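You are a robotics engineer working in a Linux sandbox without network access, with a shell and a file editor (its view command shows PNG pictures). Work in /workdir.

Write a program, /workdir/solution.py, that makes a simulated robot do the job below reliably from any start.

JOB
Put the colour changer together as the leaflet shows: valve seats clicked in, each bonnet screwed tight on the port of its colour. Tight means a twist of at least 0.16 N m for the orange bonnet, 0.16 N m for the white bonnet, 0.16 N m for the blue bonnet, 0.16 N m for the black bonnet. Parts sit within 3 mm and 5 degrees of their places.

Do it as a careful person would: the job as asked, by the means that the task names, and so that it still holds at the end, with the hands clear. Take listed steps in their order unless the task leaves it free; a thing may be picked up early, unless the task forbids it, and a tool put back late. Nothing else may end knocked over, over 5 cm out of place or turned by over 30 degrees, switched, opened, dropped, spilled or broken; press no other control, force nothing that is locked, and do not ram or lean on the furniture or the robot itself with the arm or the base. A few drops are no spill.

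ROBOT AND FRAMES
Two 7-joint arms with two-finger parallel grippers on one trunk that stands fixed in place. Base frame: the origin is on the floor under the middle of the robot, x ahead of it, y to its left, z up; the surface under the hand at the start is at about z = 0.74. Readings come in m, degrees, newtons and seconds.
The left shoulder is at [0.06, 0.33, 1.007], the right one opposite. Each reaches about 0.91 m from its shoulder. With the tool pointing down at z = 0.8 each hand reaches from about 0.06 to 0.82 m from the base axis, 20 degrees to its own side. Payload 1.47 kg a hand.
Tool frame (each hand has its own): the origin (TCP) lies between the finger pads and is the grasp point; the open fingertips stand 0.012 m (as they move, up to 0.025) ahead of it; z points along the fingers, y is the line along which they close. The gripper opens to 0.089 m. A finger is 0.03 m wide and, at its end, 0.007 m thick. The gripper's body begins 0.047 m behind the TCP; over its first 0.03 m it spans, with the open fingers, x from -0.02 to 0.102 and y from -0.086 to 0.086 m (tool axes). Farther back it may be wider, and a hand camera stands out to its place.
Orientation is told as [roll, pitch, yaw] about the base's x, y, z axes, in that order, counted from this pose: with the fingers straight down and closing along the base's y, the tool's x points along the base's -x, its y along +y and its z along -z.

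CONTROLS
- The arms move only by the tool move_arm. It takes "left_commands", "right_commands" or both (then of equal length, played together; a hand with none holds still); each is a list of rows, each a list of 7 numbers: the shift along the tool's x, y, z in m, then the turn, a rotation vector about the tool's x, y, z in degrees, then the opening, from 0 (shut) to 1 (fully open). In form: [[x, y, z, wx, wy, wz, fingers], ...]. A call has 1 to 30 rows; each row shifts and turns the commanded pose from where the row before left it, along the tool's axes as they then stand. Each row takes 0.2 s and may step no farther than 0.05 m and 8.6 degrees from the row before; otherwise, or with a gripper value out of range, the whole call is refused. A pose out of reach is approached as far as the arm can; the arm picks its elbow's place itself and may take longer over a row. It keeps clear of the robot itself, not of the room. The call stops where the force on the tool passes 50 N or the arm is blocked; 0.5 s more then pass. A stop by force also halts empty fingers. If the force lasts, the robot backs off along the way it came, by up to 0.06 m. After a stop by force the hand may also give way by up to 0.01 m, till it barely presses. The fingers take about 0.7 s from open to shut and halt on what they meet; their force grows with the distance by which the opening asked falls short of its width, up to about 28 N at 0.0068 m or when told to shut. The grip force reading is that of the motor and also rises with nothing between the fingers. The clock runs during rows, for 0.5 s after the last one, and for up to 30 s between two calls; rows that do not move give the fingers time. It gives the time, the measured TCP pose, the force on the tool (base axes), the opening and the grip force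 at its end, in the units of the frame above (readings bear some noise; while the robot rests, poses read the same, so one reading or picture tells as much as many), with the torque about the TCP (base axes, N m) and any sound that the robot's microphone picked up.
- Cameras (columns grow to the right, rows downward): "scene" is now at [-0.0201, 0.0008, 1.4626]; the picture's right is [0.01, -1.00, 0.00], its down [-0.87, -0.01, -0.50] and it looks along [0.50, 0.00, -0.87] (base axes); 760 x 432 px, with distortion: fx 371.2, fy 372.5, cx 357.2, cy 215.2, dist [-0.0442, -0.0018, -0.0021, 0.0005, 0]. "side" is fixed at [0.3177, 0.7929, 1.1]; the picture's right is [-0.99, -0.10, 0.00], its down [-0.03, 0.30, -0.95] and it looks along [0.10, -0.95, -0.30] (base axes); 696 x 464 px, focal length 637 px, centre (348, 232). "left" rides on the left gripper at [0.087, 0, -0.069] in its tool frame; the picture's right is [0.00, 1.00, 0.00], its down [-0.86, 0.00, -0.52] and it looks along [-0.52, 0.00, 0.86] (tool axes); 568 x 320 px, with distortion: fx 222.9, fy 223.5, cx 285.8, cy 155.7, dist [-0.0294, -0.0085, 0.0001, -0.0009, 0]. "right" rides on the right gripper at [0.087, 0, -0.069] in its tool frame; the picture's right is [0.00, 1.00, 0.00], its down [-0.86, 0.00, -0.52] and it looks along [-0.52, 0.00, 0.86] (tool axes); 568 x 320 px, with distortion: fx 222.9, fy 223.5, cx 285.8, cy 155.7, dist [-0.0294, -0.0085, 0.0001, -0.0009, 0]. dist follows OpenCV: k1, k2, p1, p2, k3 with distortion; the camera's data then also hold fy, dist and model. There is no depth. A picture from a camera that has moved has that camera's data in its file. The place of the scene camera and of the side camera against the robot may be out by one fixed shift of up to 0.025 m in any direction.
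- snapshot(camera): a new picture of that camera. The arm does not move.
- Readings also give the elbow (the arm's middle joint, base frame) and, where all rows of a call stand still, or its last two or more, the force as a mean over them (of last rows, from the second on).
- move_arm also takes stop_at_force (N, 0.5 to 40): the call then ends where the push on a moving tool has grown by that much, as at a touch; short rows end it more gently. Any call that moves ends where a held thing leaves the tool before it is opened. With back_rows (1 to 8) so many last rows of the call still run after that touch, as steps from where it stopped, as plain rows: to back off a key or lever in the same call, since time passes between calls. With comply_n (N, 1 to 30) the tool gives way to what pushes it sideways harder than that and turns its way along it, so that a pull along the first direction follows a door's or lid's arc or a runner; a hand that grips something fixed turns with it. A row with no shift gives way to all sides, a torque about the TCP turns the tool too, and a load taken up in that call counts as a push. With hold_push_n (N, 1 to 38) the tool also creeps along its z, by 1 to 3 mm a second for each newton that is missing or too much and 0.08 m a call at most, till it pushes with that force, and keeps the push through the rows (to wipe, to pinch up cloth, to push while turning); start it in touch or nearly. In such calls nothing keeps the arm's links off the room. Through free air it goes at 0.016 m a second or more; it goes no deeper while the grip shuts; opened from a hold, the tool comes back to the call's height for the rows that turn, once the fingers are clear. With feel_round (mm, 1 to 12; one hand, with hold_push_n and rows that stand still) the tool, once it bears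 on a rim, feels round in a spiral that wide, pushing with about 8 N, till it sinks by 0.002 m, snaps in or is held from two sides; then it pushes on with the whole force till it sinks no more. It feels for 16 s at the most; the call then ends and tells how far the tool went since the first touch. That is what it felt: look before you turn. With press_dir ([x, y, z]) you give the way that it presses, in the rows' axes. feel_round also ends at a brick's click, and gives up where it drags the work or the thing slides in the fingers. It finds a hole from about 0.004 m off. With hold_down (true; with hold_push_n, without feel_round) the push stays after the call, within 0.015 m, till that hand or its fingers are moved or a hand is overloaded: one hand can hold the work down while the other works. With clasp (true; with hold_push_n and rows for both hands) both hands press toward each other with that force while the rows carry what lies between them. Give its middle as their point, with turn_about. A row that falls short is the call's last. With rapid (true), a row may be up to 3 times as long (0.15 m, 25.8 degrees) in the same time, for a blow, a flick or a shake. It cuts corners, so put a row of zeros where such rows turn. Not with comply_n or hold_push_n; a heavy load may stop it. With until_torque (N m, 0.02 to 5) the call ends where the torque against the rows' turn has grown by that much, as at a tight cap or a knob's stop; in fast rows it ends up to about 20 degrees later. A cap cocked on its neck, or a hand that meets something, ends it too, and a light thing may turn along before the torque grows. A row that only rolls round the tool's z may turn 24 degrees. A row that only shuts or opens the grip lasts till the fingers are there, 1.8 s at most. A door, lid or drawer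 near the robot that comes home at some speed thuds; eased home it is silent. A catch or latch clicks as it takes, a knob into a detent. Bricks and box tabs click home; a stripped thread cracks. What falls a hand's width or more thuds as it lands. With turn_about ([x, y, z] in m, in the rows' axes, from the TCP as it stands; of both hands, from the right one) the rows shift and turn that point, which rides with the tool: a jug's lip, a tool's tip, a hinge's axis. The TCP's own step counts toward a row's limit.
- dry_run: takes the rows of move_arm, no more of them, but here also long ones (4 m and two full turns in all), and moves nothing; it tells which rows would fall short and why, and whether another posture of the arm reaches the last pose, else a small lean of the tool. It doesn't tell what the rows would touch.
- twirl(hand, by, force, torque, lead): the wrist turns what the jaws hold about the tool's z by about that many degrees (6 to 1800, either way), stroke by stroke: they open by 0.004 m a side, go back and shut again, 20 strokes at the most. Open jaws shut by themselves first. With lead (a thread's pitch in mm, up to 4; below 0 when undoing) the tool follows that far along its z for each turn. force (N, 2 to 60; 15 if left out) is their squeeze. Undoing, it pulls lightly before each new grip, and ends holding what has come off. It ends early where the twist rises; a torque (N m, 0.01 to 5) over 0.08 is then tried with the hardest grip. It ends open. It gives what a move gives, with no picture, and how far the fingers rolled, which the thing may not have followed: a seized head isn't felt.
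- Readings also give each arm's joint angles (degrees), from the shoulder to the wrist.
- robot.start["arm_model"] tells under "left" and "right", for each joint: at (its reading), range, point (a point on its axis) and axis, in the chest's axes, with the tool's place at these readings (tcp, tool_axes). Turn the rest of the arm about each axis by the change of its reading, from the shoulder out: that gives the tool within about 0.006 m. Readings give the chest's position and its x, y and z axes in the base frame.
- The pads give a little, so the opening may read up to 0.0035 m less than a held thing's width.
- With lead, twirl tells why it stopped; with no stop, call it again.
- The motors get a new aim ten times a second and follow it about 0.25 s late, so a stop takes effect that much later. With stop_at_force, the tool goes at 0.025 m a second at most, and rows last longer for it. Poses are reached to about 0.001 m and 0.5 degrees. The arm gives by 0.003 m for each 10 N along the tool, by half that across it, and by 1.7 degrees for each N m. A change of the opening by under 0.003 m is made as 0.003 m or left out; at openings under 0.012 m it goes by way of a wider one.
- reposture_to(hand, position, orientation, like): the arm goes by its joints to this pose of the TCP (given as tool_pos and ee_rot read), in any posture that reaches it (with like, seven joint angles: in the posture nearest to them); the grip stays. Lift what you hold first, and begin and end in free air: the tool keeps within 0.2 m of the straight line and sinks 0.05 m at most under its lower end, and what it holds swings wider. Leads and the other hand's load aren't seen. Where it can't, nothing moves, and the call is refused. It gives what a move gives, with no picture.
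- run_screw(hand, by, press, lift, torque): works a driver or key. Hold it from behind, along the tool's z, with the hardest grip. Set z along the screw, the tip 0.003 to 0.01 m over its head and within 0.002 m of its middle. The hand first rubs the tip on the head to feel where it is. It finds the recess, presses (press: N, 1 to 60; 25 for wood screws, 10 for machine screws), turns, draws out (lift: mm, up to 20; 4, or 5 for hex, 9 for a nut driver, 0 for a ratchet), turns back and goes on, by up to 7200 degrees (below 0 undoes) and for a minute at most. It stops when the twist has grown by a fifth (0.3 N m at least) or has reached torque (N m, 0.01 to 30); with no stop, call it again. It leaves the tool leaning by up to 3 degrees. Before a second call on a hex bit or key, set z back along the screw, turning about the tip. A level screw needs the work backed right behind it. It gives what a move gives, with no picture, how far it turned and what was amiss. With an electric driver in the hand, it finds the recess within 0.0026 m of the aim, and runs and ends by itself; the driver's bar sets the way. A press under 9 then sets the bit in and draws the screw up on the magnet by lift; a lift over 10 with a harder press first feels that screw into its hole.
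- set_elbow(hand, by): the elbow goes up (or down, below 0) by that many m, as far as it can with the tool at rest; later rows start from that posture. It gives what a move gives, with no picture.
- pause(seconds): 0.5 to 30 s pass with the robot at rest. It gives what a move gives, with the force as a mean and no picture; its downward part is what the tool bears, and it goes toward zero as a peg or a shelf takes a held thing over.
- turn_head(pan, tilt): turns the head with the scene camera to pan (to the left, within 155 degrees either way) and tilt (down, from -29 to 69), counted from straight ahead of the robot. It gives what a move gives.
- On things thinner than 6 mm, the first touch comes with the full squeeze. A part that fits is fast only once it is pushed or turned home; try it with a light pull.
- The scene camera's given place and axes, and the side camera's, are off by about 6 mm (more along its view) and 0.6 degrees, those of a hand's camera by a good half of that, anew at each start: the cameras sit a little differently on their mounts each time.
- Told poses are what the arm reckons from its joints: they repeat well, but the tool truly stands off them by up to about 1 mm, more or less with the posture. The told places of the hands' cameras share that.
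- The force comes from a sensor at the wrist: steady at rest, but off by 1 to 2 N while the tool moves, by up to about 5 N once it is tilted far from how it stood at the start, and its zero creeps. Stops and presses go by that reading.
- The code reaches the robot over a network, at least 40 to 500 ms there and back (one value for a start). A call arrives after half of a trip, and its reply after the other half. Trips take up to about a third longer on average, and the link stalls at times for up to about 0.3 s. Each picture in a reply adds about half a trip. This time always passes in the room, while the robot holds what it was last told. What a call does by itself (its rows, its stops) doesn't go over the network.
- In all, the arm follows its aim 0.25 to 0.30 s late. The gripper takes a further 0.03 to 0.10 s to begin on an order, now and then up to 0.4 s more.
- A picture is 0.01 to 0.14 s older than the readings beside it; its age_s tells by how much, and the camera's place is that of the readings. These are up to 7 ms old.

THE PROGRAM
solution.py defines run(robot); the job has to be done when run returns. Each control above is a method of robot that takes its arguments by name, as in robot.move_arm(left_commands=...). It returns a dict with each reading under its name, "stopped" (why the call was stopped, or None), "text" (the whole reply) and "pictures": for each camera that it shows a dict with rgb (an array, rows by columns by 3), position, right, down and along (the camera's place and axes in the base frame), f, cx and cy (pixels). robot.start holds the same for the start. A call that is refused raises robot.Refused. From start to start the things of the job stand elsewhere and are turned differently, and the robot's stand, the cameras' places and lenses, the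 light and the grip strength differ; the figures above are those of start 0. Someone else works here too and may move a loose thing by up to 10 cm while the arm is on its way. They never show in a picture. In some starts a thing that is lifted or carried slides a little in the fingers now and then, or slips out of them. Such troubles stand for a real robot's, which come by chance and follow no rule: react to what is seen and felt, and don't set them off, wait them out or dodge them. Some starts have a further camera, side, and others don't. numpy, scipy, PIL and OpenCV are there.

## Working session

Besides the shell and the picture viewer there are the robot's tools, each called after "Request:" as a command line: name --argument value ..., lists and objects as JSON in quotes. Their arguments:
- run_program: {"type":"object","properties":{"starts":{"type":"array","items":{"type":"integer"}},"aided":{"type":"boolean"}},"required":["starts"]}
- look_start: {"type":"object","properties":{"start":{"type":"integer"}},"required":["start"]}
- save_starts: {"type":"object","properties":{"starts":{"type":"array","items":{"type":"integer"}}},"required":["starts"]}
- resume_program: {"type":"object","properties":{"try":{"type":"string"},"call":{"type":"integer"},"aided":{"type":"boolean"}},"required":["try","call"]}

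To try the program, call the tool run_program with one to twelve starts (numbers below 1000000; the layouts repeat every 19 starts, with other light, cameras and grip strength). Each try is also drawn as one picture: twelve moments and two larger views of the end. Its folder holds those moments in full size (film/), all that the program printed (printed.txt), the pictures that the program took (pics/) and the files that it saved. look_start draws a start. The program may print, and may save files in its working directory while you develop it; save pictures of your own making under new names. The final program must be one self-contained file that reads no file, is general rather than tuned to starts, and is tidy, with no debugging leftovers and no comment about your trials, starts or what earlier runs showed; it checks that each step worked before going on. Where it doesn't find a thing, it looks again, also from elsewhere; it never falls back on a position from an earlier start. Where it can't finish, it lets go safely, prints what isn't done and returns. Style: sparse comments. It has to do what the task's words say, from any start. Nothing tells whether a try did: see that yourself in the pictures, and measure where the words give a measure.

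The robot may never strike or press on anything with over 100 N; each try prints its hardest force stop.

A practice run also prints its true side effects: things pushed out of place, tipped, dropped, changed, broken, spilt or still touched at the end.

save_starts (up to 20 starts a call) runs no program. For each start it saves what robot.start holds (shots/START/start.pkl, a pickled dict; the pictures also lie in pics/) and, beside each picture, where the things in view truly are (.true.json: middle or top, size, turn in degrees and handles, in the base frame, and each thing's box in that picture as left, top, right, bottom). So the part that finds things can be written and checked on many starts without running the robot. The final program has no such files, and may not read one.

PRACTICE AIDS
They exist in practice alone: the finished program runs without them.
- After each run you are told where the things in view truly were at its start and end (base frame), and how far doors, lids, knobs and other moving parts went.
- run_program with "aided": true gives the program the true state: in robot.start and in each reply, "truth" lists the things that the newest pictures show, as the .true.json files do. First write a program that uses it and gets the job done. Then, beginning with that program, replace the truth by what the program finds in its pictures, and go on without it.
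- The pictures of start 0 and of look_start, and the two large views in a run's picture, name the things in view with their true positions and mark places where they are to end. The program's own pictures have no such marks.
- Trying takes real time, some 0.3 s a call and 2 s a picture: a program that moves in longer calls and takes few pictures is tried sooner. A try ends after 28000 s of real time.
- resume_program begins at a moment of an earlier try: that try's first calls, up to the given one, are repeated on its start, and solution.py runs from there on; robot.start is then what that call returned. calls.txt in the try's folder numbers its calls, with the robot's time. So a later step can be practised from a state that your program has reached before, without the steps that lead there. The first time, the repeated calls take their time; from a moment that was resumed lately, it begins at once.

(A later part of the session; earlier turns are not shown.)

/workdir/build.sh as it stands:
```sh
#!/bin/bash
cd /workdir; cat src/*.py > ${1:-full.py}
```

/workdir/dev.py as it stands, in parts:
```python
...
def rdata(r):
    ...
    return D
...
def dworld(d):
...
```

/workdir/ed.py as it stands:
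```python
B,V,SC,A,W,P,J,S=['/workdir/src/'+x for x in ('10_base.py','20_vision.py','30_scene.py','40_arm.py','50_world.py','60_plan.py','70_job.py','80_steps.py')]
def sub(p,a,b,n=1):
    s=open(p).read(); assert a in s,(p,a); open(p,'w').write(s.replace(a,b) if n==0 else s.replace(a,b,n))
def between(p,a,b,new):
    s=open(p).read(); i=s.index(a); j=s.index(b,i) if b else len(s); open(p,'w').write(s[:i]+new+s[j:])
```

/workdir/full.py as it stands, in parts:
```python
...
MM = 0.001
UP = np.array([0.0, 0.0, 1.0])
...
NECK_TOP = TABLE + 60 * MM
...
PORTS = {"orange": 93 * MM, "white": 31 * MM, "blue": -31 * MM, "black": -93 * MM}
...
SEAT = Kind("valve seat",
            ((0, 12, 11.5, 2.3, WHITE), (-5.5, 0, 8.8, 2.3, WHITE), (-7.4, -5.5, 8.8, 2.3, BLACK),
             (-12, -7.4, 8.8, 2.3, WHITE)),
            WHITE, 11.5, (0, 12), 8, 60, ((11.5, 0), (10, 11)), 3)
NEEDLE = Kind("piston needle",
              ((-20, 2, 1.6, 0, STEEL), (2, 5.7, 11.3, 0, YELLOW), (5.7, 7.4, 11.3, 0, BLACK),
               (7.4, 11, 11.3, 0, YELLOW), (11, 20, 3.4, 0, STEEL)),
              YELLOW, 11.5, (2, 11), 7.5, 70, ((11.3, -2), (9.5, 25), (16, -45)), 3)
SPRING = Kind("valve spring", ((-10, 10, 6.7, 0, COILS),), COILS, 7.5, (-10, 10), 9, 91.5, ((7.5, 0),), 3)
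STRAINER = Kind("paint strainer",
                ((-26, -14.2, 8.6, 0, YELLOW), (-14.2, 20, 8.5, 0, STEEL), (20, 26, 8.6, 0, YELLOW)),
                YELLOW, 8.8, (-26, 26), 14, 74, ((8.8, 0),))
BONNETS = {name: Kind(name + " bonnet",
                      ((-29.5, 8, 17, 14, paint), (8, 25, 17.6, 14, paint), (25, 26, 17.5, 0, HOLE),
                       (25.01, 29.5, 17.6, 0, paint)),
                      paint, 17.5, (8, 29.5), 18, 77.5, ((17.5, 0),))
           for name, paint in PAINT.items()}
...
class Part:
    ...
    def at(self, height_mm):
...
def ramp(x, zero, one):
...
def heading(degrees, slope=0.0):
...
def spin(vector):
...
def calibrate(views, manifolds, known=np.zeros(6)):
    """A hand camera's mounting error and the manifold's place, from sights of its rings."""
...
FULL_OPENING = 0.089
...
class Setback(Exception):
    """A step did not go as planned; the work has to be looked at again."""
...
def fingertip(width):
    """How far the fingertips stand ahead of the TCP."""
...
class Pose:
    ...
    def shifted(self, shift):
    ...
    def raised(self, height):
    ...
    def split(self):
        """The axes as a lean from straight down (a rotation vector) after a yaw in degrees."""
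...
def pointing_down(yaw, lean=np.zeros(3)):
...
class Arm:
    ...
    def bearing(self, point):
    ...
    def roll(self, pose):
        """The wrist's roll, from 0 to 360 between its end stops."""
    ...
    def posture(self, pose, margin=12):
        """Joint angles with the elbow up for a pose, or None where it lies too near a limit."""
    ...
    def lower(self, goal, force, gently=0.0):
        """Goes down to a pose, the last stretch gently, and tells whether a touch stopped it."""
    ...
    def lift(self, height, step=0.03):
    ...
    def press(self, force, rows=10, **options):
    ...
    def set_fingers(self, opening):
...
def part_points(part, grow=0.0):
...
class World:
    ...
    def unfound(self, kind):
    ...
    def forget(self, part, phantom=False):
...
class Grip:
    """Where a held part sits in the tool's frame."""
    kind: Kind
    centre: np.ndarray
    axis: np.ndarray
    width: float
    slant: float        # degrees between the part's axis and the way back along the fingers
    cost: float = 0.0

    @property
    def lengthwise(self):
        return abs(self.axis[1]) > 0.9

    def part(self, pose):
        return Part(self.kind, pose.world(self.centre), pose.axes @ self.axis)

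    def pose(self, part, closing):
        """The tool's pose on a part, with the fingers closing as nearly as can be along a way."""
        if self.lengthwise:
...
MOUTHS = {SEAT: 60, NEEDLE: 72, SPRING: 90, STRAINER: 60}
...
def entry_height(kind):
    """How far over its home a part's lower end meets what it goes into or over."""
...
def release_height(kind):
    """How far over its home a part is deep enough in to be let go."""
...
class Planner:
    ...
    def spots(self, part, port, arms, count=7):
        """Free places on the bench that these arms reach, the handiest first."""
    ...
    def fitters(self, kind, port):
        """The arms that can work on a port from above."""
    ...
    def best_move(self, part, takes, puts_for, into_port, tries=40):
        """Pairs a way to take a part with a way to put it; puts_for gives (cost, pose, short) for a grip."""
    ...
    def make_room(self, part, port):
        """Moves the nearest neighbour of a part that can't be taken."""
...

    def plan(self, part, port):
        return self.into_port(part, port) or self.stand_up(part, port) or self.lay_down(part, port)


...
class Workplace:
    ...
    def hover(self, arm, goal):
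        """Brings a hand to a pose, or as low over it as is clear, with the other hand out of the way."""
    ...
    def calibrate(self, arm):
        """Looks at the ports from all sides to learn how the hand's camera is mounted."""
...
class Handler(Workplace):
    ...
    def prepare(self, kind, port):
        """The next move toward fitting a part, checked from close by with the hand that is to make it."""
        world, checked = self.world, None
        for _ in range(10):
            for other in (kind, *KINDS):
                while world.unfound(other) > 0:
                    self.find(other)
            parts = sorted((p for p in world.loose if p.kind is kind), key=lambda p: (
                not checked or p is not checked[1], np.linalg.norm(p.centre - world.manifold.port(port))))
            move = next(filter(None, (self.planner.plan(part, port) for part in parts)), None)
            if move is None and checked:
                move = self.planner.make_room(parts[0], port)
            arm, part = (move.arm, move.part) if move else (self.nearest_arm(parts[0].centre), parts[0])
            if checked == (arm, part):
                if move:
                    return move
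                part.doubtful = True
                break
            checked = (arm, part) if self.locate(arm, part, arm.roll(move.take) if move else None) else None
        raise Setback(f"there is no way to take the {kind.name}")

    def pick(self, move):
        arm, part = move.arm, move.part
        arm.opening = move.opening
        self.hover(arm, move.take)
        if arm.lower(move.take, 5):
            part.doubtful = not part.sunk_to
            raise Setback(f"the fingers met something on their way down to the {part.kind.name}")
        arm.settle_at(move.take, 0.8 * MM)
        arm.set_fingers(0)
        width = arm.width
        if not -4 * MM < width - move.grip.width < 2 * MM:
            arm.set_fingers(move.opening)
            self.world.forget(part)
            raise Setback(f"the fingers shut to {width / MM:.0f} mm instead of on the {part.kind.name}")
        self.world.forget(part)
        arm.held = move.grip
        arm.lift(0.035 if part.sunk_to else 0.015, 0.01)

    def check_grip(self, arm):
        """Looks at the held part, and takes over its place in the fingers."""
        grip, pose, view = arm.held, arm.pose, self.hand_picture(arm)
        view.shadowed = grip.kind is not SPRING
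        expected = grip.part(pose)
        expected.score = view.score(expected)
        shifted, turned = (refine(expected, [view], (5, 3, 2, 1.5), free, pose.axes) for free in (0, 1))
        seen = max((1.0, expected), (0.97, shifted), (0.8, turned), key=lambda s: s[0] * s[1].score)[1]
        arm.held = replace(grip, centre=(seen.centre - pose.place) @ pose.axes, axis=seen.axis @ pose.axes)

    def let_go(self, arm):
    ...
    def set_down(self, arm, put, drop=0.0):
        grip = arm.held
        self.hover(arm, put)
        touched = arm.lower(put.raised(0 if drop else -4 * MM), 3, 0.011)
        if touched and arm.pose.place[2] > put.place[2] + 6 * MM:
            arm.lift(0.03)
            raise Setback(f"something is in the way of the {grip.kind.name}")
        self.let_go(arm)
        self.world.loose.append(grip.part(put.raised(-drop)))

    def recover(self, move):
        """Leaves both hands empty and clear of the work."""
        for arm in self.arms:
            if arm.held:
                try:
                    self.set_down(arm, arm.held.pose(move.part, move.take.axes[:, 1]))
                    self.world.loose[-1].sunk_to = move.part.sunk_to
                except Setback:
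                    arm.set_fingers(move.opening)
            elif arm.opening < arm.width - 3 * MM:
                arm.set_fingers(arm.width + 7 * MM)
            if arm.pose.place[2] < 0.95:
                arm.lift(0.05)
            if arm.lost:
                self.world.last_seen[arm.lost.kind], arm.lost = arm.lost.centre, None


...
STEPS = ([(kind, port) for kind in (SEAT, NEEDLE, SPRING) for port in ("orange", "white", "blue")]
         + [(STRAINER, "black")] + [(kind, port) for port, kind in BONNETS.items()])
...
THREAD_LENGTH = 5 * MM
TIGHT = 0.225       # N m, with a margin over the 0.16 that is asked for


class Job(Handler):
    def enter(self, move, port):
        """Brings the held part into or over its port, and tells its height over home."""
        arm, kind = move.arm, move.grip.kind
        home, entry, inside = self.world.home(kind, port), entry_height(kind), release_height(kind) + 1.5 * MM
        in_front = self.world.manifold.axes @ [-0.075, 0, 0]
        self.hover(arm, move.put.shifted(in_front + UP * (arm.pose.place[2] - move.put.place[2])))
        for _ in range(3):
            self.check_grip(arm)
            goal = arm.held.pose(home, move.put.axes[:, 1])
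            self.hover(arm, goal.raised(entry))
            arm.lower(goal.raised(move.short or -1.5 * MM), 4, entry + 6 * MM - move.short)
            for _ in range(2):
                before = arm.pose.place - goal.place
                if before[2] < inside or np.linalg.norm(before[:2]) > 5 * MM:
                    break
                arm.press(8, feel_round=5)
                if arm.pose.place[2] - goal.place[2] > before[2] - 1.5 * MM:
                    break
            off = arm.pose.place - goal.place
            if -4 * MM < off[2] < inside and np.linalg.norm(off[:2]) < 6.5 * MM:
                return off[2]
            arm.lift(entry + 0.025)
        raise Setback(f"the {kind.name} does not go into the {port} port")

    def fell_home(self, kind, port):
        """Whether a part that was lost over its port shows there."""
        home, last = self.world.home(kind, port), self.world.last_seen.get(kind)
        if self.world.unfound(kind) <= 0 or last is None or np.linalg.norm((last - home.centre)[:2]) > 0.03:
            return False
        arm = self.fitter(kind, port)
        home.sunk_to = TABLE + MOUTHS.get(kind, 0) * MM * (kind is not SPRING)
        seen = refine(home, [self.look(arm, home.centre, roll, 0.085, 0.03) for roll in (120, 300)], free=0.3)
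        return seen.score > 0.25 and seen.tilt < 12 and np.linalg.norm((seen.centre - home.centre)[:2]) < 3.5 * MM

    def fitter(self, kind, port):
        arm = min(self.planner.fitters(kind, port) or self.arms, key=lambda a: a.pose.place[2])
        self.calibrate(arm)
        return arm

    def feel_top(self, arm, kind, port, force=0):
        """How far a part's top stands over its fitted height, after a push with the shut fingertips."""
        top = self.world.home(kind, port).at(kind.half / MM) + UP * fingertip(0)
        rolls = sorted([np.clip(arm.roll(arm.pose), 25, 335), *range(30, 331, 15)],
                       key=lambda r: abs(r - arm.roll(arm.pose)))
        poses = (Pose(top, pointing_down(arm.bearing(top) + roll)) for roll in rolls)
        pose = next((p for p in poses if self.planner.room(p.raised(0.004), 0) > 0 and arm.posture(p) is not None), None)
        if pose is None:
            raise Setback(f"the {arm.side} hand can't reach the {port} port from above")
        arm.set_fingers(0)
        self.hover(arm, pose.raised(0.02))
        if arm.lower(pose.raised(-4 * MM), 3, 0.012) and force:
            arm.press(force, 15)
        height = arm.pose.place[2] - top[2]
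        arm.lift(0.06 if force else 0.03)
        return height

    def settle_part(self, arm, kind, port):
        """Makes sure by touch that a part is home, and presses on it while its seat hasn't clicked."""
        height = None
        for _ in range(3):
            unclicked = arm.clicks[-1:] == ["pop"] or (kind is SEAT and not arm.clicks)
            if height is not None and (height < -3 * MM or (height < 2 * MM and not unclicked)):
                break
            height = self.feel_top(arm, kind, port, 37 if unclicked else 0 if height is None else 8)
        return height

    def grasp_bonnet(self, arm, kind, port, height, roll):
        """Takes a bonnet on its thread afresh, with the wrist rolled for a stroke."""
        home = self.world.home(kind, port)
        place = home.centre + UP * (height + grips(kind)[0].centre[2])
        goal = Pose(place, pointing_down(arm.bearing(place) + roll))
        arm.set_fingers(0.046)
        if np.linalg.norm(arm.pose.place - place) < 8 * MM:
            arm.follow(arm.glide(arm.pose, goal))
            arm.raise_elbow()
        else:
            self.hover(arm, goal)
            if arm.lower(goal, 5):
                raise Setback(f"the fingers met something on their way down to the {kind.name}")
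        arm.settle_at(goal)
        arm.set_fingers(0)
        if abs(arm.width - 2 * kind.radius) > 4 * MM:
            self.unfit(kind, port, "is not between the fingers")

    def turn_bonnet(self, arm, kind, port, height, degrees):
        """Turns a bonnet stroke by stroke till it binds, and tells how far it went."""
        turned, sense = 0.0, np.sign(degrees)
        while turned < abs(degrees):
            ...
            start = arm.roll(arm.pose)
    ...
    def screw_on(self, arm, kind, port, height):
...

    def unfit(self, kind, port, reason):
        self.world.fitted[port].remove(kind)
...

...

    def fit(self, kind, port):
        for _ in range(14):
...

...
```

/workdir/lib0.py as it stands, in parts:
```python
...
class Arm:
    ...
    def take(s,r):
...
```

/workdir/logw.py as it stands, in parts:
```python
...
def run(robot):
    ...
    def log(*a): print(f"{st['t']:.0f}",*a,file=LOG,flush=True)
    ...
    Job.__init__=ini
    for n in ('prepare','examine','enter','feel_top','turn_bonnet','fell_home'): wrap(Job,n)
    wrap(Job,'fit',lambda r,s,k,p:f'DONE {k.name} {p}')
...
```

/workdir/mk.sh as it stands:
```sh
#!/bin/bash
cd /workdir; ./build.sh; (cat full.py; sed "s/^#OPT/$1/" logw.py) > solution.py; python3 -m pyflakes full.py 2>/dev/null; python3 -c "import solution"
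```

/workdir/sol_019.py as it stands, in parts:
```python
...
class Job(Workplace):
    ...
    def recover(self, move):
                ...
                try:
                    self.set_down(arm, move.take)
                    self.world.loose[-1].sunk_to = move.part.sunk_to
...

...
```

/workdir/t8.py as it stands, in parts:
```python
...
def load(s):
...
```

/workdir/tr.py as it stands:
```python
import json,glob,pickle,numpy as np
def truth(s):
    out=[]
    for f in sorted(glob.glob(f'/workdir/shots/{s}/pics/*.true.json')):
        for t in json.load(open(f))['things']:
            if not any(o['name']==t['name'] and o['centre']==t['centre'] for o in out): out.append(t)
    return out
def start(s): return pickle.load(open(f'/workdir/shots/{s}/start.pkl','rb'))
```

View /workdir/v/b.png

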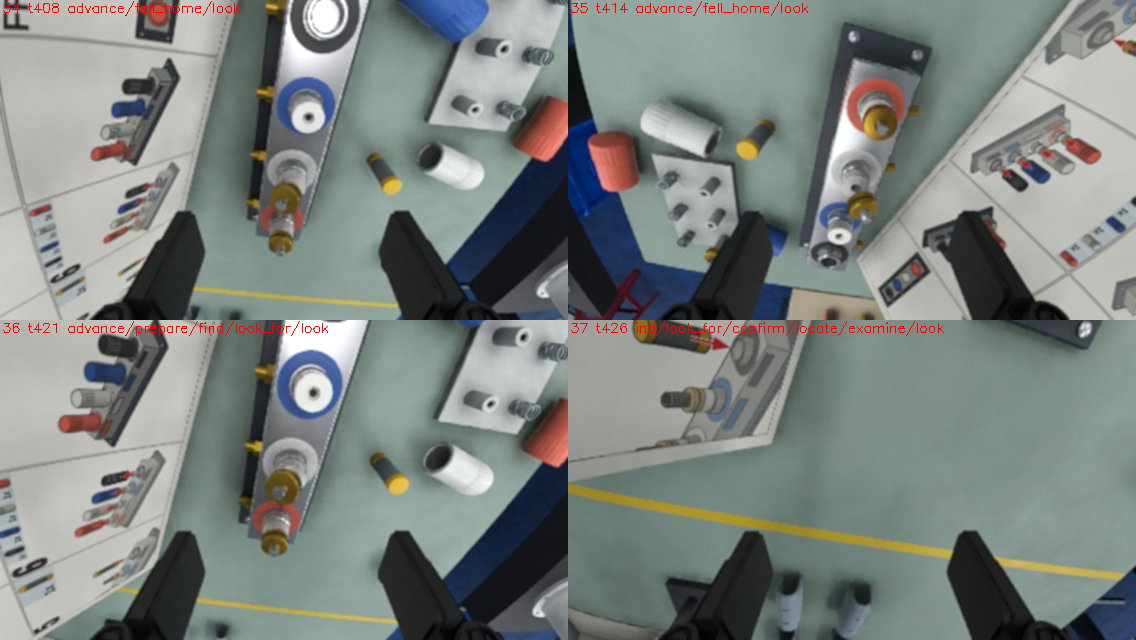

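View /workdir/v/a.png

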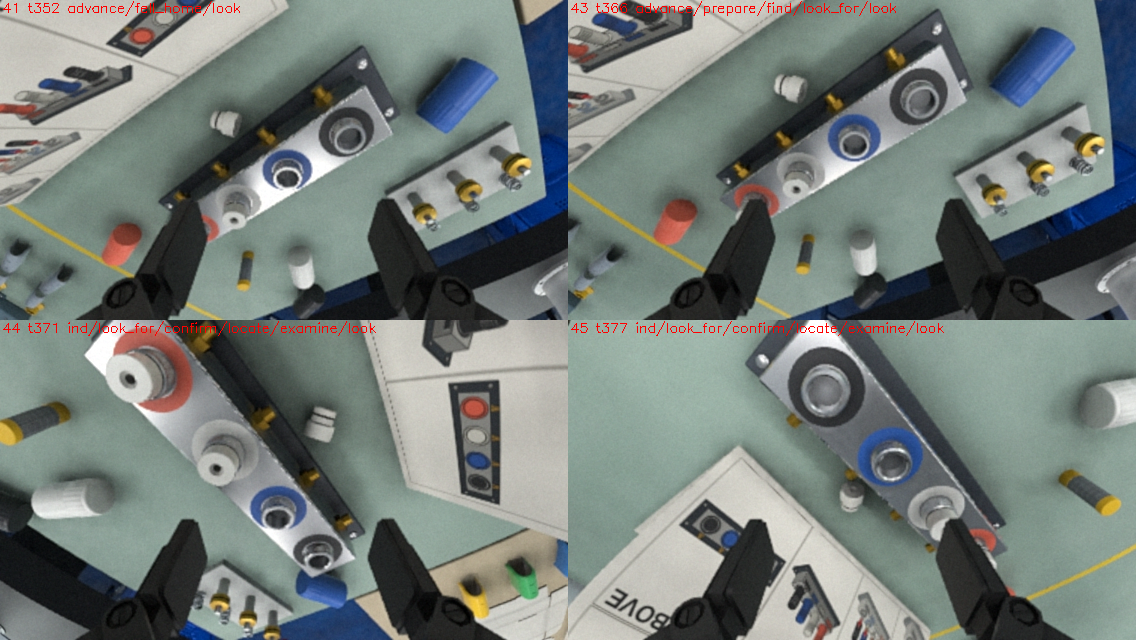

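```bash
cd /workdir
cat > /tmp/e.py <<'E'
import sys; sys.path.insert(0,'/workdir')
from ed import *
sub(P,"""    cost: float = 0.0

    @property""","""    cost: float = 0.0
    rough: bool = False  # the part will turn as the fingers shut

    @property""")
sub(P,"""    def plan(self, part, port):""","""    def rough_takes(self, part, gap):
        \"\"\"Clear ways to take a part however it lies between the fingers.\"\"\"
        found, kind = [], part.kind
        middle = part.at(np.clip(0, kind.hold[0] + 4, kind.hold[1] - 4))
        leans = [0 * UP] + [heading(a) * lean for lean in (0.3, 0.6) for a in range(0, 360, 45)]
        for lean, yaw in itertools.product(leans, range(0, 360, 15)):
            axes = pointing_down(yaw, lean)
            across = abs(part.axis @ axes[:, 1])
            width = 2 * np.abs((part_points(part) - middle) @ axes[:, 1]).max()
            opening = min(width + 2 * gap, FULL_OPENING)
            for shift in (0, 0.009, -0.009):
                centre = np.array([shift, 0, fingertip(2 * kind.radius) - 0.5 * kind.radius])
                pose = Pose(middle - axes @ centre, axes)
                room = self.room(pose, opening, part)
                if room > 0:
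                    cost = 2 * ramp(room, 12 * MM, 0) + np.linalg.norm(lean) + 50 * abs(shift) + 6 * across * (1 - across)
                    grip = Grip(kind, (part.centre - pose.place) @ axes, part.axis @ axes, width, 0, cost, True)
                    found.append((cost, grip, opening, pose))
                    break
        return sorted(found, key=lambda f: f[0])

    def fetch(self, part, port, gap=4 * MM):
        \"\"\"Brings a part out of a tight place into the open.\"\"\"
        takes = self.rough_takes(part, gap)
        taken_at = {grip: pose for _, grip, _, pose in takes}
        height = part.centre[2] - part_points(part)[:, 2].min()

        def puts(grip, spot):
            poses = (Pose(spot + UP * height - axes @ grip.centre, axes)
                     for axes in (spin(UP * np.radians(turn)) @ taken_at[grip].axes for turn in range(0, 360, 45)))
            return [(0, pose.raised(2 * MM), 2 * MM) for pose in poses
                    if self.room(pose.raised(2 * MM), grip.width + 8 * MM, part, (0, 0.03)) > 3 * MM]

        for spot in self.spots(part, port, self.fitters(part.kind, port)[:1]) if takes else ():
            move = self.best_move(part, takes, functools.partial(puts, spot=spot), False, 12)
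            if move and np.linalg.norm(spot - part.centre) > 0.04:
                return move
        return None

    def plan(self, part, port):""")
sub(S,"move = self.planner.make_room(parts[0], port)","move = self.planner.fetch(parts[0], port) or self.planner.make_room(parts[0], port)")
between(S,"        width = arm.width\n","    def check_grip",'''        width, grip = arm.width, move.grip
        self.world.forget(part)
        if not (2 * MM if grip.rough else grip.width - 4 * MM) < width < grip.width + 2 * MM:
            arm.set_fingers(move.opening)
            raise Setback(f"the fingers shut to {width / MM:.0f} mm instead of on the {part.kind.name}")
        arm.held = replace(grip, width=width) if grip.rough else grip
        arm.lift(0.035 if part.sunk_to else 0.015, 0.01)

''')
between(S,"        self.let_go(arm)\n        self.world.loose.append","    def recover",'''        self.let_go(arm)
        self.world.loose.append(replace(grip.part(put.raised(-drop)), doubtful=grip.rough))

    def shift_part(self, move):
        """Carries out a move to another place on the bench."""
        arm, put = move.arm, move.put
        self.move = move
        self.pick(move)
        if not move.grip.rough:
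            self.check_grip(arm)
            put = arm.held.pose(move.grip.part(put), put.axes[:, 1])
        self.set_down(arm, put, move.short)

''')
sub(S,"self.set_down(arm, arm.held.pose(move.part, move.take.axes[:, 1]))","self.set_down(arm, move.take)")
between(S,"class Job(Handler):","    def grasp_bonnet",'''class Job(Handler):
    def __init__(self, robot):
        super().__init__(robot)
        self.unclicked = set()

    def listen(self, arm, port):
        """Notes whether a port's seat was last heard to click in or to pop out."""
        if arm.clicks:
            (self.unclicked.add if arm.clicks[-1] == "pop" else self.unclicked.discard)(port)
        arm.clicks = []

    def enter(self, move, port):
        """Brings the held part into or over its port, and tells its height over home."""
        arm, kind = move.arm, move.grip.kind
        home, entry, inside = self.world.home(kind, port), entry_height(kind), release_height(kind) + 1.5 * MM
        in_front = self.world.manifold.axes @ [-0.075, 0, 0]
        self.hover(arm, move.put.shifted(in_front + UP * (arm.pose.place[2] - move.put.place[2])))
        arm.clicks = []
        for _ in range(3):
            self.check_grip(arm)
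            goal = arm.held.pose(home, move.put.axes[:, 1])
            self.hover(arm, goal.raised(entry))
            arm.lower(goal.raised(move.short or -1.5 * MM), 4, entry + 6 * MM - move.short)
            for _ in range(2):
                before = arm.pose.place - goal.place
                if before[2] < inside or np.linalg.norm(before[:2]) > 5 * MM:
                    break
                arm.press(8, feel_round=5)
                if arm.pose.place[2] - goal.place[2] > before[2] - 1.5 * MM:
                    break
            self.listen(arm, port)
            off = arm.pose.place - goal.place
            if kind not in MOUTHS and port in self.unclicked:
                arm.lift(0.06)
                raise Setback(f"the seat of the {port} port popped out")
            if -4 * MM < off[2] < inside and np.linalg.norm(off[:2]) < 6.5 * MM:
                return off[2]
            arm.lift(entry + 0.025)
        raise Setback(f"the {kind.name} does not go into the {port} port")

    def fell_in(self, kind):
        """Feels whether a part that was lost over a port has stayed on it."""
        world = self.world
        last = world.last_seen.get(kind)
        for port in PORTS if last is not None and world.unfound(kind) > 0 else ():
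            due = [k for k, p in STEPS if p == port and k not in world.fitted[port]]
            if (due[:1] == [kind] and np.linalg.norm((last - world.manifold.port(port))[:2]) < 0.045
                    and self.feel_top(self.fitter(kind, port), kind, port) > -3 * MM):
                world.fitted[port].append(kind)
                return True
        return False

    def fitter(self, kind, port):
        arm = min(self.planner.fitters(kind, port) or self.arms, key=lambda a: a.pose.place[2])
        self.calibrate(arm)
        return arm

    def feel_top(self, arm, kind, port, force=0):
        """How far a part's top stands over its fitted height, after a push with the shut fingertips."""
        top = self.world.home(kind, port).at(kind.half / MM) + UP * fingertip(0)
        rolls = sorted([np.clip(arm.roll(arm.pose), 25, 335), *range(30, 331, 15)],
                       key=lambda r: abs(r - arm.roll(arm.pose)))
        poses = (Pose(top, pointing_down(arm.bearing(top) + roll)) for roll in rolls)
        pose = next((p for p in poses if self.planner.room(p.raised(0.004), 0) > 0 and arm.posture(p) is not None), None)
        if pose is None:
            raise Setback(f"the {arm.side} hand can't reach the {port} port from above")
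        arm.set_fingers(0)
        self.hover(arm, pose.raised(0.045))
        if arm.lower(pose.raised(-4 * MM), 3, 0.012) and force:
            arm.press(force, 15)
        self.listen(arm, port)
        height = arm.pose.place[2] - top[2]
        arm.lift(0.06 if force else 0.03)
        return height

    def settle_part(self, kind, port):
        """Feels whether a part is home, presses on it while it or its seat isn't, and tells its height."""
        arm, allowed = self.fitter(kind, port), 2 * MM if kind in MOUTHS else THREAD_LENGTH + 2.5 * MM
        height = 0.0
        for force in (0, 8, 8):
            height = self.feel_top(arm, kind, port, CLICK_FORCE if port in self.unclicked and height < 4 * MM else force)
            if height < -3 * MM or (height < allowed and port not in self.unclicked):
                break
        if -3 * MM < height < allowed:
            self.unclicked.discard(port)
        return height

''')
sub(S,"TIGHT = 0.225 ","CLICK_FORCE = 37\nTIGHT = 0.225 ")
between(S,"    def unfit(","    def fit(",'''    def unfit(self, kind, port, reason, height=0.0):
        """Counts a part as loose again, and lifts it off the port where it stands too high."""
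        part = self.world.home(kind, port)
        self.world.fitted[port].remove(kind)
        self.world.last_seen[kind] = part.centre + self.world.manifold.axes @ [-0.05, 0, 0]
        if height > 0:
            part.sunk_to, part.centre = NECK_TOP, part.centre + UP * height
            move = self.planner.fetch(part, port, 0.012)
            if move:
                self.shift_part(move)
        raise Setback(f"the {kind.name} {reason}")

    def advance(self, kind, port):
        """Makes the next move toward fitting a part, and tells whether the part is now home."""
        fitted = self.world.fitted[port]
        self.move = None
        if self.fell_in(kind):
            return False
        if kind in fitted:
            height = self.settle_part(kind, port)
        else:
            if kind is SEAT:
                self.unclicked.add(port)
            elif port in self.unclicked:
                self.settle_part(fitted[-1], port)
            move = self.prepare(kind, port)
            if not move.into_port:
                self.shift_part(move)
                return False
            self.move = move
            self.pick(move)
            height = self.enter(move, port)
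            fitted.append(kind)
            if kind in MOUTHS:
                self.let_go(move.arm)
                if kind is SEAT or move.grip.slant or abs(height) > 2 * MM or port in self.unclicked:
                    height = self.settle_part(kind, port)
        if kind not in MOUTHS and -3 * MM < height < 0.01:
            height = self.screw_on(self.move.arm if self.move else self.fitter(kind, port), kind, port, height)
        if abs(height) > 2.5 * MM:
            self.unfit(kind, port, f"is felt {height / MM:.0f} mm off its height", height)
        return True

''')
E
python3 /tmp/e.py; sed -i "s/'fell_home'/'fell_in'/" logw.py
cat > t12.py <<'E'
from dev import *
from tr import start
import sys
class FR:
    def __init__(s,S): s.start=S
D=rdata('020_start3'); W=dworld(D[49]); W2=__import__('t8').load(3)[0]; W.bare_cells=W2.bare_cells
arms=[Arm(FR(start(3)),side) for side in ('left','right')]; P=Planner(W,arms)
p=[q for q in W.loose if q.kind is SEAT][0]; print(p)
t=time.time(); print(P.plan(p,'blue'),time.time()-t)
t=time.time(); print(len(P.rough_takes(p,.004)),time.time()-t); m=P.fetch(p,'blue'); print(m,time.time()-t)
for k,port,h in((NEEDLE,'white',.012),(SEAT,'blue',.012),(STRAINER,'black',.02),(BONNETS['white'],'white',.02),(SPRING,'white',.008)):
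    q=W.home(k,port); q.centre=q.centre+UP*h; t=time.time(); m=P.fetch(q,port,.012); print(k.name,m and (m.arm.side,m.cost,m.take.place,m.take.split(),m.put.place,m.opening),time.time()-t)
E
python3 t12.py
```

```text
Part(kind=Kind(name='valve seat', tubes=((0, 12, 11.5, 2.3, 2), (-5.5, 0, 8.8, 2.3, 2), (-7.4, -5.5, 8.8, 2.3, 3), (-12, -7.4, 8.8, 2.3, 2)), colour=2, girth=11.5, hold=(0, 12), bite=8, home=60, lying=((11.5, 0), (10, 11)), count=3), centre=array([ 0.7005, -0.0429,  0.7499]), axis=array([-0.756 , -0.6269,  0.1883]), score=0, sunk_to=0.0, doubtful=False)
None 0.16240501403808594
6 0.18816447257995605
Move(part=Part(kind=Kind(name='valve seat', tubes=((0, 12, 11.5, 2.3, 2), (-5.5, 0, 8.8, 2.3, 2), (-7.4, -5.5, 8.8, 2.3, 3), (-12, -7.4, 8.8, 2.3, 2)), colour=2, girth=11.5, hold=(0, 12), bite=8, home=60, lying=((11.5, 0), (10, 11)), count=3), centre=array([ 0.7005, -0.0429,  0.7499]), axis=array([-0.756 , -0.6269,  0.1883]), score=0, sunk_to=0.0, doubtful=False), arm=<full.Arm object at 0x7fd37cc86c40>, grip=Grip(kind=Kind(name='valve seat', tubes=((0, 12, 11.5, 2.3, 2), (-5.5, 0, 8.8, 2.3, 2), (-7.4, -5.5, 8.8, 2.3, 3), (-12, -7.4, 8.8, 2.3, 2)), colour=2, girth=11.5, hold=(0, 12), bite=8, home=60, lying=((11.5, 0), (10, 11)), count=3), centre=array([0.0067, 0.0032, 0.02  ]), axis=array([ 0.568 , -0.8012, -0.1883]), width=np.float64(0.035913391524559225), slant=0, cost=np.float64(2.7632649154730005), rough=True), opening=np.float64(0.043913391524559225), take=Pose(place=array([ 0.7062, -0.0477,  0.7699]), axes=array([[-0.9659,  0.2588,  0.    ],
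       [ 0.2588,  0.9659,  0.    ],
       [ 0.    ,  0.    , -1.    ]])), put=Pose(place=array([ 0.4497, -0.0608,  0.7733]), axes=array([[-0.9659,  0.2588,  0.    ],
       [ 0.2588,  0.9659,  0.    ],
       [ 0.    ,  0.    , -1.    ]])), short=0.002, into_port=False, cost=np.float64(4.921609606349821)) 0.4380679130554199
piston needle ('left', np.float64(1.3302599120878116), array([ 0.6378, -0.0086,  0.8473]), (array([ 0., -0.,  0.]), np.float64(29.999999999999996)), array([0.564 , 0.172 , 0.7873]), np.float64(0.04582992367411112)) 0.36670804023742676
valve seat ('right', np.float64(1.8252318054571965), array([ 0.6378, -0.0706,  0.8353]), (array([ 0., -0.,  0.]), np.float64(90.0)), array([ 0.444 , -0.056 ,  0.7772]), np.float64(0.046216294004626436)) 0.37903308868408203
paint strainer ('right', np.float64(1.605362464991022), array([ 0.6378, -0.1326,  0.8546]), (array([ 0., -0.,  0.]), np.float64(-165.00000000000003)), array([ 0.528 , -0.056 ,  0.7886]), np.float64(0.041199999999982806)) 0.38355016708374023
white bonnet ('left', np.float64(1.3302599120878116), array([ 0.6378, -0.0086,  0.8651]), (array([ 0., -0.,  0.]), np.float64(29.999999999999996)), array([0.564 , 0.172 , 0.7991]), np.float64(0.058000589085341156)) 0.33527159690856934
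valve spring ('left', np.float64(1.3302599120878116), array([ 0.6378, -0.0086,  0.8608]), (array([ 0., -0.,  0.]), np.float64(29.999999999999996)), array([0.564 , 0.172 , 0.7732]), np.float64(0.036943406072260605)) 0.3059072494506836
```

```bash
cd /workdir; cat > /tmp/e.py <<'E'
import sys; sys.path.insert(0,'/workdir')
from ed import *
sub(S,"self.unclicked = set()","self.unclicked = {port for kind, port in STEPS if kind is SEAT}")
sub(S,"""            if kind is SEAT:
                self.unclicked.add(port)
            elif port in self.unclicked:
""","""            if fitted and port in self.unclicked:
""")
sub(S,"""        self.world.fitted[port].remove(kind)
""","""        self.world.fitted[port].remove(kind)
        if kind is SEAT:
            self.unclicked.add(port)
""")
sub(S,"            arm.press(force, 15)\n","            arm.press(force if arm.pose.place[2] - top[2] < 4 * MM else 8, 15)\n")
sub(S,"""        height = 0.0
        for force in (0, 8, 8):
            height = self.feel_top(arm, kind, port, CLICK_FORCE if port in self.unclicked and height < 4 * MM else force)
""","""        for force in (0, 8, 8):
            height = self.feel_top(arm, kind, port, CLICK_FORCE if port in self.unclicked else force)
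""")
E
python3 /tmp/e.py; ./mk.sh "DROP=dict(seat=.1,needle=.4,spring=.4,strainer=.3);LAST=10;DROPLEN=.22"
cat > lg.sh <<'E'
#!/bin/bash
# lg.sh run [from] [to] : compact log
cut -c1-${W:-220} runs/$1/log.txt | grep -vE '^[0-9]* (PIC|ELBOW|fell_in False)' | awk -v a=${2:-0} -v b=${3:-99999} '$1>=a && $1<=b'
E
chmod +x lg.sh
```

```text
(no output)
```

Request:
run_program --starts '[4,7,8,9]' --aided true

```text
start 4: the program ran to its end; ended at 624 s after 466 calls; force stops 0; side effects: none; picture: runs/021_start4/film.png
truly, at the start (base frame, m): piston needle middle [0.515, -0.067, 0.772], turned 86.0 degrees; valve spring middle [0.467, -0.063, 0.76], turned 86.0 degrees; piston needle middle [0.512, -0.117, 0.772], turned 86.0 degrees; valve spring middle [0.464, -0.113, 0.76], turned 86.0 degrees; piston needle middle [0.508, -0.167, 0.772], turned 86.0 degrees; valve spring middle [0.46, -0.163, 0.76], turned 86.0 degrees; paint strainer middle [0.453, 0.359, 0.766], turned 48.0 degrees; valve seat middle [0.578, 0.392, 0.752], turned -102.0 degrees; valve seat middle [0.486, 0.026, 0.752], turned -96.0 degrees; valve seat middle [0.399, -0.108, 0.752], turned -92.0 degrees; orange bonnet middle [0.648, 0.347, 0.757], turned 65.0 degrees; white bonnet middle [0.465, 0.209, 0.757], turned -123.0 degrees; blue bonnet middle [0.427, 0.02, 0.757], turned 111.0 degrees; black bonnet middle [0.529, 0.094, 0.757], turned 23.0 degrees; needle stand middle [0.488, -0.115, 0.757], turned -94.0 degrees; red sample middle [0.687, -0.3, 0.755], turned -87.0 degrees
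truly, at the end (base frame, m): piston needle middle [0.637, 0.153, 0.81], turned 116.0 degrees; valve spring middle [0.637, 0.153, 0.832], turned 114.0 degrees; piston needle middle [0.637, 0.029, 0.81], turned -123.0 degrees; valve spring middle [0.639, 0.09, 0.832], turned 115.0 degrees; piston needle middle [0.638, 0.091, 0.81], turned 118.0 degrees; valve spring middle [0.637, 0.03, 0.832], turned 120.0 degrees; paint strainer middle [0.638, -0.033, 0.814], turned -155.0 degrees; valve seat middle [0.638, 0.091, 0.8], turned -130.0 degrees; valve seat middle [0.638, 0.153, 0.8], turned -79.0 degrees; valve seat middle [0.638, 0.029, 0.8], turned -66.0 degrees; orange bonnet middle [0.648, 0.347, 0.757], turned 65.0 degrees; white bonnet middle [0.465, 0.209, 0.757], turned -123.0 degrees; blue bonnet middle [0.427, 0.02, 0.757], turned 111.0 degrees; black bonnet middle [0.527, 0.088, 0.757], turned -70.0 degrees
Setback with the piston needle for the white port: the piston needle slipped out of the left hand
Setback with the valve spring for the blue port: the valve spring slipped out of the left hand
Setback with the valve spring for the blue port: the valve spring slipped out of the right hand
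Setback with the paint strainer for the black port: the paint strainer slipped out of the left hand
The colour changer is put together.

start 7: the program ran to its end; ended at 1632 s after 1049 calls; force stops 0; side effects: none; picture: runs/021_start7/film.png
truly, at the start (base frame, m): piston needle middle [0.529, 0.008, 0.772], turned 95.0 degrees; valve spring middle [0.481, 0.004, 0.76], turned 95.0 degrees; piston needle middle [0.534, -0.042, 0.772], turned 95.0 degrees; valve spring middle [0.486, -0.046, 0.76], turned 95.0 degrees; piston needle middle [0.538, -0.091, 0.772], turned 95.0 degrees; valve spring middle [0.49, -0.096, 0.76], turned 95.0 degrees; paint strainer middle [0.497, 0.067, 0.766], turned 151.0 degrees; valve seat middle [0.382, 0.08, 0.752], turned -8.0 degrees; valve seat middle [0.567, 0.15, 0.752], turned -40.0 degrees; valve seat middle [0.426, -0.042, 0.752], turned -3.0 degrees; orange bonnet middle [0.458, 0.37, 0.757], turned 0.0 degrees; white bonnet middle [0.604, 0.296, 0.757], turned 25.0 degrees; blue bonnet middle [0.497, 0.256, 0.757], turned -132.0 degrees; black bonnet middle [0.457, 0.156, 0.757], turned -133.0 degrees; needle stand middle [0.51, -0.044, 0.757], turned -85.0 degrees; red sample middle [0.687, -0.3, 0.755], turned -87.0 degrees
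truly, at the end (base frame, m): piston needle middle [0.638, 0.03, 0.81], turned -153.0 degrees; valve spring middle [0.528, 0.135, 0.747], turned -90.0 degrees; piston needle middle [0.639, 0.153, 0.81], turned 108.0 degrees; valve spring middle [0.64, 0.153, 0.832], turned -42.0 degrees; piston needle middle [0.638, 0.091, 0.81], turned 104.0 degrees; valve spring middle [0.633, 0.122, 0.798], turned 47.0 degrees; paint strainer middle [0.491, 0.04, 0.749], turned -85.0 degrees; valve seat middle [0.638, 0.029, 0.8], turned 9.0 degrees; valve seat middle [0.638, 0.153, 0.8], turned -40.0 degrees; valve seat middle [0.638, 0.091, 0.8], turned 24.0 degrees; orange bonnet middle [0.458, 0.37, 0.757], turned 0.0 degrees; white bonnet middle [0.606, 0.293, 0.757], turned -64.0 degrees; blue bonnet middle [0.497, 0.256, 0.757], turned -132.0 degrees; black bonnet middle [0.457, 0.156, 0.757], turned -133.0 degrees
 blue port: the fingers met something on their way down to the piston needle
Setback with the piston needle for the blue port: the fingers met something on their way down to the piston needle
Setback with the piston needle for the blue port: the fingers met something on their way down to the piston needle
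Setback with the piston needle for the blue port: the fingers met something on their way down to the piston needle
Setback with the piston needle for the blue port: the fingers met something on their way down to the piston needle
Setback with the piston needle for the blue port: the fingers met something on their way down to the piston needle
Setback with the piston needle for the blue port: the fingers met something on their way down to the piston needle
Setback with the piston needle for the blue port: the piston needle slipped out of the right hand
Setback with the valve spring for the orange port: the valve spring slipped out of the left hand
Setback with the valve spring for the orange port: the valve spring slipped out of the left hand
Setback with the valve spring for the white port: the valve spring slipped out of the left hand
Setback with the valve spring for the blue port: the valve spring slipped out of the left hand
Setback with the valve spring for the blue port: the valve spring slipped out of the right hand
Setback with the valve spring for the blue port: there is no way to take the valve spring
Setback with the valve spring for the blue port: there is no way to take the valve spring
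Setback with the valve spring for the blue port: there is no way to take the valve spring
Setback with the valve spring for the blue port: there is no way to take the valve spring
Setback with the valve spring for the blue port: there is no way to take the valve spring
Setback with the valve spring for the blue port: the fingers shut to 0 mm instead of on the valve spring
Setback with the valve spring for the blue port: there is no way to take the valve spring
Setback with the valve spring for the blue port: there is no way to take the valve spring
Setback with the valve spring for the blue port: there is no way to take the valve spring
Setback with the valve spring for the blue port: the fingers shut to 0 mm instead of on the valve spring
Setback with the valve spring for the blue port: the fingers met something on their way down to the valve spring
Stopped: the valve spring could not be fitted. Not done: valve spring (blue port), paint strainer (black port)

start 8: the program ran to its end; ended at 402 s after 321 calls; force stops 0; side effects: none; picture: runs/021_start8/film.png
truly, at the start (base frame, m): piston needle middle [0.424, -0.134, 0.772], turned 79.0 degrees; valve spring middle [0.377, -0.125, 0.76], turned 79.0 degrees; piston needle middle [0.415, -0.183, 0.772], turned 79.0 degrees; valve spring middle [0.368, -0.174, 0.76], turned 79.0 degrees; piston needle middle [0.406, -0.232, 0.772], turned 79.0 degrees; valve spring middle [0.358, -0.223, 0.76], turned 79.0 degrees; paint strainer middle [0.286, -0.267, 0.766], turned 59.0 degrees; valve seat middle [0.294, 0.089, 0.752], turned -121.0 degrees; valve seat middle [0.363, 0.057, 0.752], turned -69.0 degrees; valve seat middle [0.483, 0.269, 0.752], turned 12.0 degrees; orange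 bonnet middle [0.404, -0.021, 0.757], turned -28.0 degrees; white bonnet middle [0.384, 0.162, 0.757], turned -21.0 degrees; blue bonnet middle [0.547, 0.183, 0.757], turned -27.0 degrees; black bonnet middle [0.302, 0.185, 0.757], turned -133.0 degrees; needle stand middle [0.391, -0.178, 0.757], turned -101.0 degrees; red sample middle [0.587, -0.4, 0.755], turned -87.0 degrees
truly, at the end (base frame, m): piston needle middle [0.538, 0.053, 0.81], turned 94.0 degrees; valve spring middle [0.538, 0.052, 0.832], turned 106.0 degrees; piston needle middle [0.538, -0.009, 0.81], turned 95.0 degrees; valve spring middle [0.537, -0.009, 0.832], turned 119.0 degrees; piston needle middle [0.538, -0.071, 0.81], turned 95.0 degrees; valve spring middle [0.538, -0.072, 0.832], turned 94.0 degrees; paint strainer middle [0.538, -0.133, 0.814], turned 89.0 degrees; valve seat middle [0.538, -0.009, 0.8], turned -130.0 degrees; valve seat middle [0.538, 0.053, 0.8], turned -85.0 degrees; valve seat middle [0.538, -0.071, 0.8], turned -16.0 degrees; orange bonnet middle [0.404, -0.021, 0.757], turned -28.0 degrees; white bonnet middle [0.384, 0.162, 0.757], turned -21.0 degrees; blue bonnet middle [0.547, 0.183, 0.757], turned -27.0 degrees; black bonnet middle [0.302, 0.185, 0.757], turned -133.0 degrees; primed cover middle [0.583, 0.51, 0.755], turned -88.0 degrees; sample box right front ear middle [0.573, -0.556, 0.741], turned to -0.0 degrees (shut 90.0, open 0.0)
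truly, parts that move: sample box right front ear turns from 90 (shut) to 0 (open) degrees: -0 at the start, -0 to -0 on the way, -0 at the end
Setback with the valve seat for the white port: the fingers shut to 0 mm instead of on the valve seat
The colour changer is put together.

start 9: the program ran to its end; ended at 1161 s after 755 calls; force stops 0; side effects: none; picture: runs/021_start9/film.png
truly, at the start (base frame, m): piston needle middle [0.397, -0.057, 0.772], turned 99.0 degrees; valve spring middle [0.35, -0.064, 0.76], turned 99.0 degrees; piston needle middle [0.405, -0.106, 0.772], turned 99.0 degrees; valve spring middle [0.357, -0.113, 0.76], turned 99.0 degrees; piston needle middle [0.413, -0.155, 0.772], turned 99.0 degrees; valve spring middle [0.365, -0.163, 0.76], turned 99.0 degrees; paint strainer middle [0.291, 0.081, 0.766], turned -44.0 degrees; valve seat middle [0.481, 0.203, 0.752], turned 134.0 degrees; valve seat middle [0.381, 0.018, 0.752], turned 84.0 degrees; valve seat middle [0.379, 0.201, 0.752], turned 17.0 degrees; orange bonnet middle [0.497, 0.268, 0.757], turned -98.0 degrees; white bonnet middle [0.414, 0.086, 0.757], turned 87.0 degrees; blue bonnet middle [0.354, 0.085, 0.757], turned -69.0 degrees; black bonnet middle [0.312, 0.317, 0.757], turned 0.0 degrees; needle stand middle [0.381, -0.11, 0.757], turned -81.0 degrees; red sample middle [0.587, -0.3, 0.755], turned -87.0 degrees
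truly, at the end (base frame, m): piston needle middle [0.538, 0.153, 0.81], turned 129.0 degrees; valve spring middle [0.539, 0.152, 0.832], turned 136.0 degrees; piston needle middle [0.538, 0.029, 0.81], turned 159.0 degrees; valve spring middle [0.539, 0.09, 0.832], turned 128.0 degrees; piston needle middle [0.538, 0.091, 0.81], turned 129.0 degrees; valve spring middle [0.538, 0.028, 0.832], turned -71.0 degrees; paint strainer middle [0.538, -0.033, 0.814], turned -75.0 degrees; valve seat middle [0.538, 0.153, 0.8], turned 134.0 degrees; valve seat middle [0.538, 0.091, 0.8], turned 99.0 degrees; valve seat middle [0.538, 0.029, 0.8], turned 1.0 degrees; orange bonnet middle [0.497, 0.268, 0.757], turned -98.0 degrees; white bonnet middle [0.4, 0.087, 0.757], turned 175.0 degrees; blue bonnet middle [0.353, 0.085, 0.758], turned -159.0 degrees; black bonnet middle [0.312, 0.317, 0.757], turned 0.0 degrees; primed cover middle [0.583, 0.5, 0.755], turned -93.0 degrees; sample box right side middle [0.573, -0.553, 0.741], turned to 0.0 degrees (shut 90.0, open 0.0)
truly, parts that move: sample box right side turns from 90 (shut) to 0 (open) degrees: 0 at the start, 0 to 0 on the way, 0 at the end
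Setback with the piston needle for the white port: the piston needle slipped out of the left hand
Setback with the piston needle for the white port: the fingers met something on their way down to the piston needle
Setback with the piston needle for the white port: the piston needle slipped out of the left hand
Setback with the piston needle for the white port: the piston needle slipped out of the right hand
Setback with the piston needle for the blue port: the piston needle is felt -3 mm off its height
Setback with the piston needle for the blue port: the piston needle slipped out of the left hand
Setback with the valve spring for the orange port: the valve spring slipped out of the left hand
Setback with the valve spring for the blue port: the valve spring slipped out of the left hand
Setback with the valve spring for the blue port: the valve spring slipped out of the right hand
Setback with the valve spring for the blue port: the valve spring slipped out of the right hand
Setback with the valve spring for the blue port: the valve spring slipped out of the right hand
Setback with the valve spring for the blue port: the fingers shut to 0 mm instead of on the valve spring
Setback with the valve spring for the blue port: the fingers shut to 0 mm instead of on the valve spring
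Setback with the valve spring for the blue port: the fingers shut to 0 mm instead of on the valve spring
The colour changer is put together.
```

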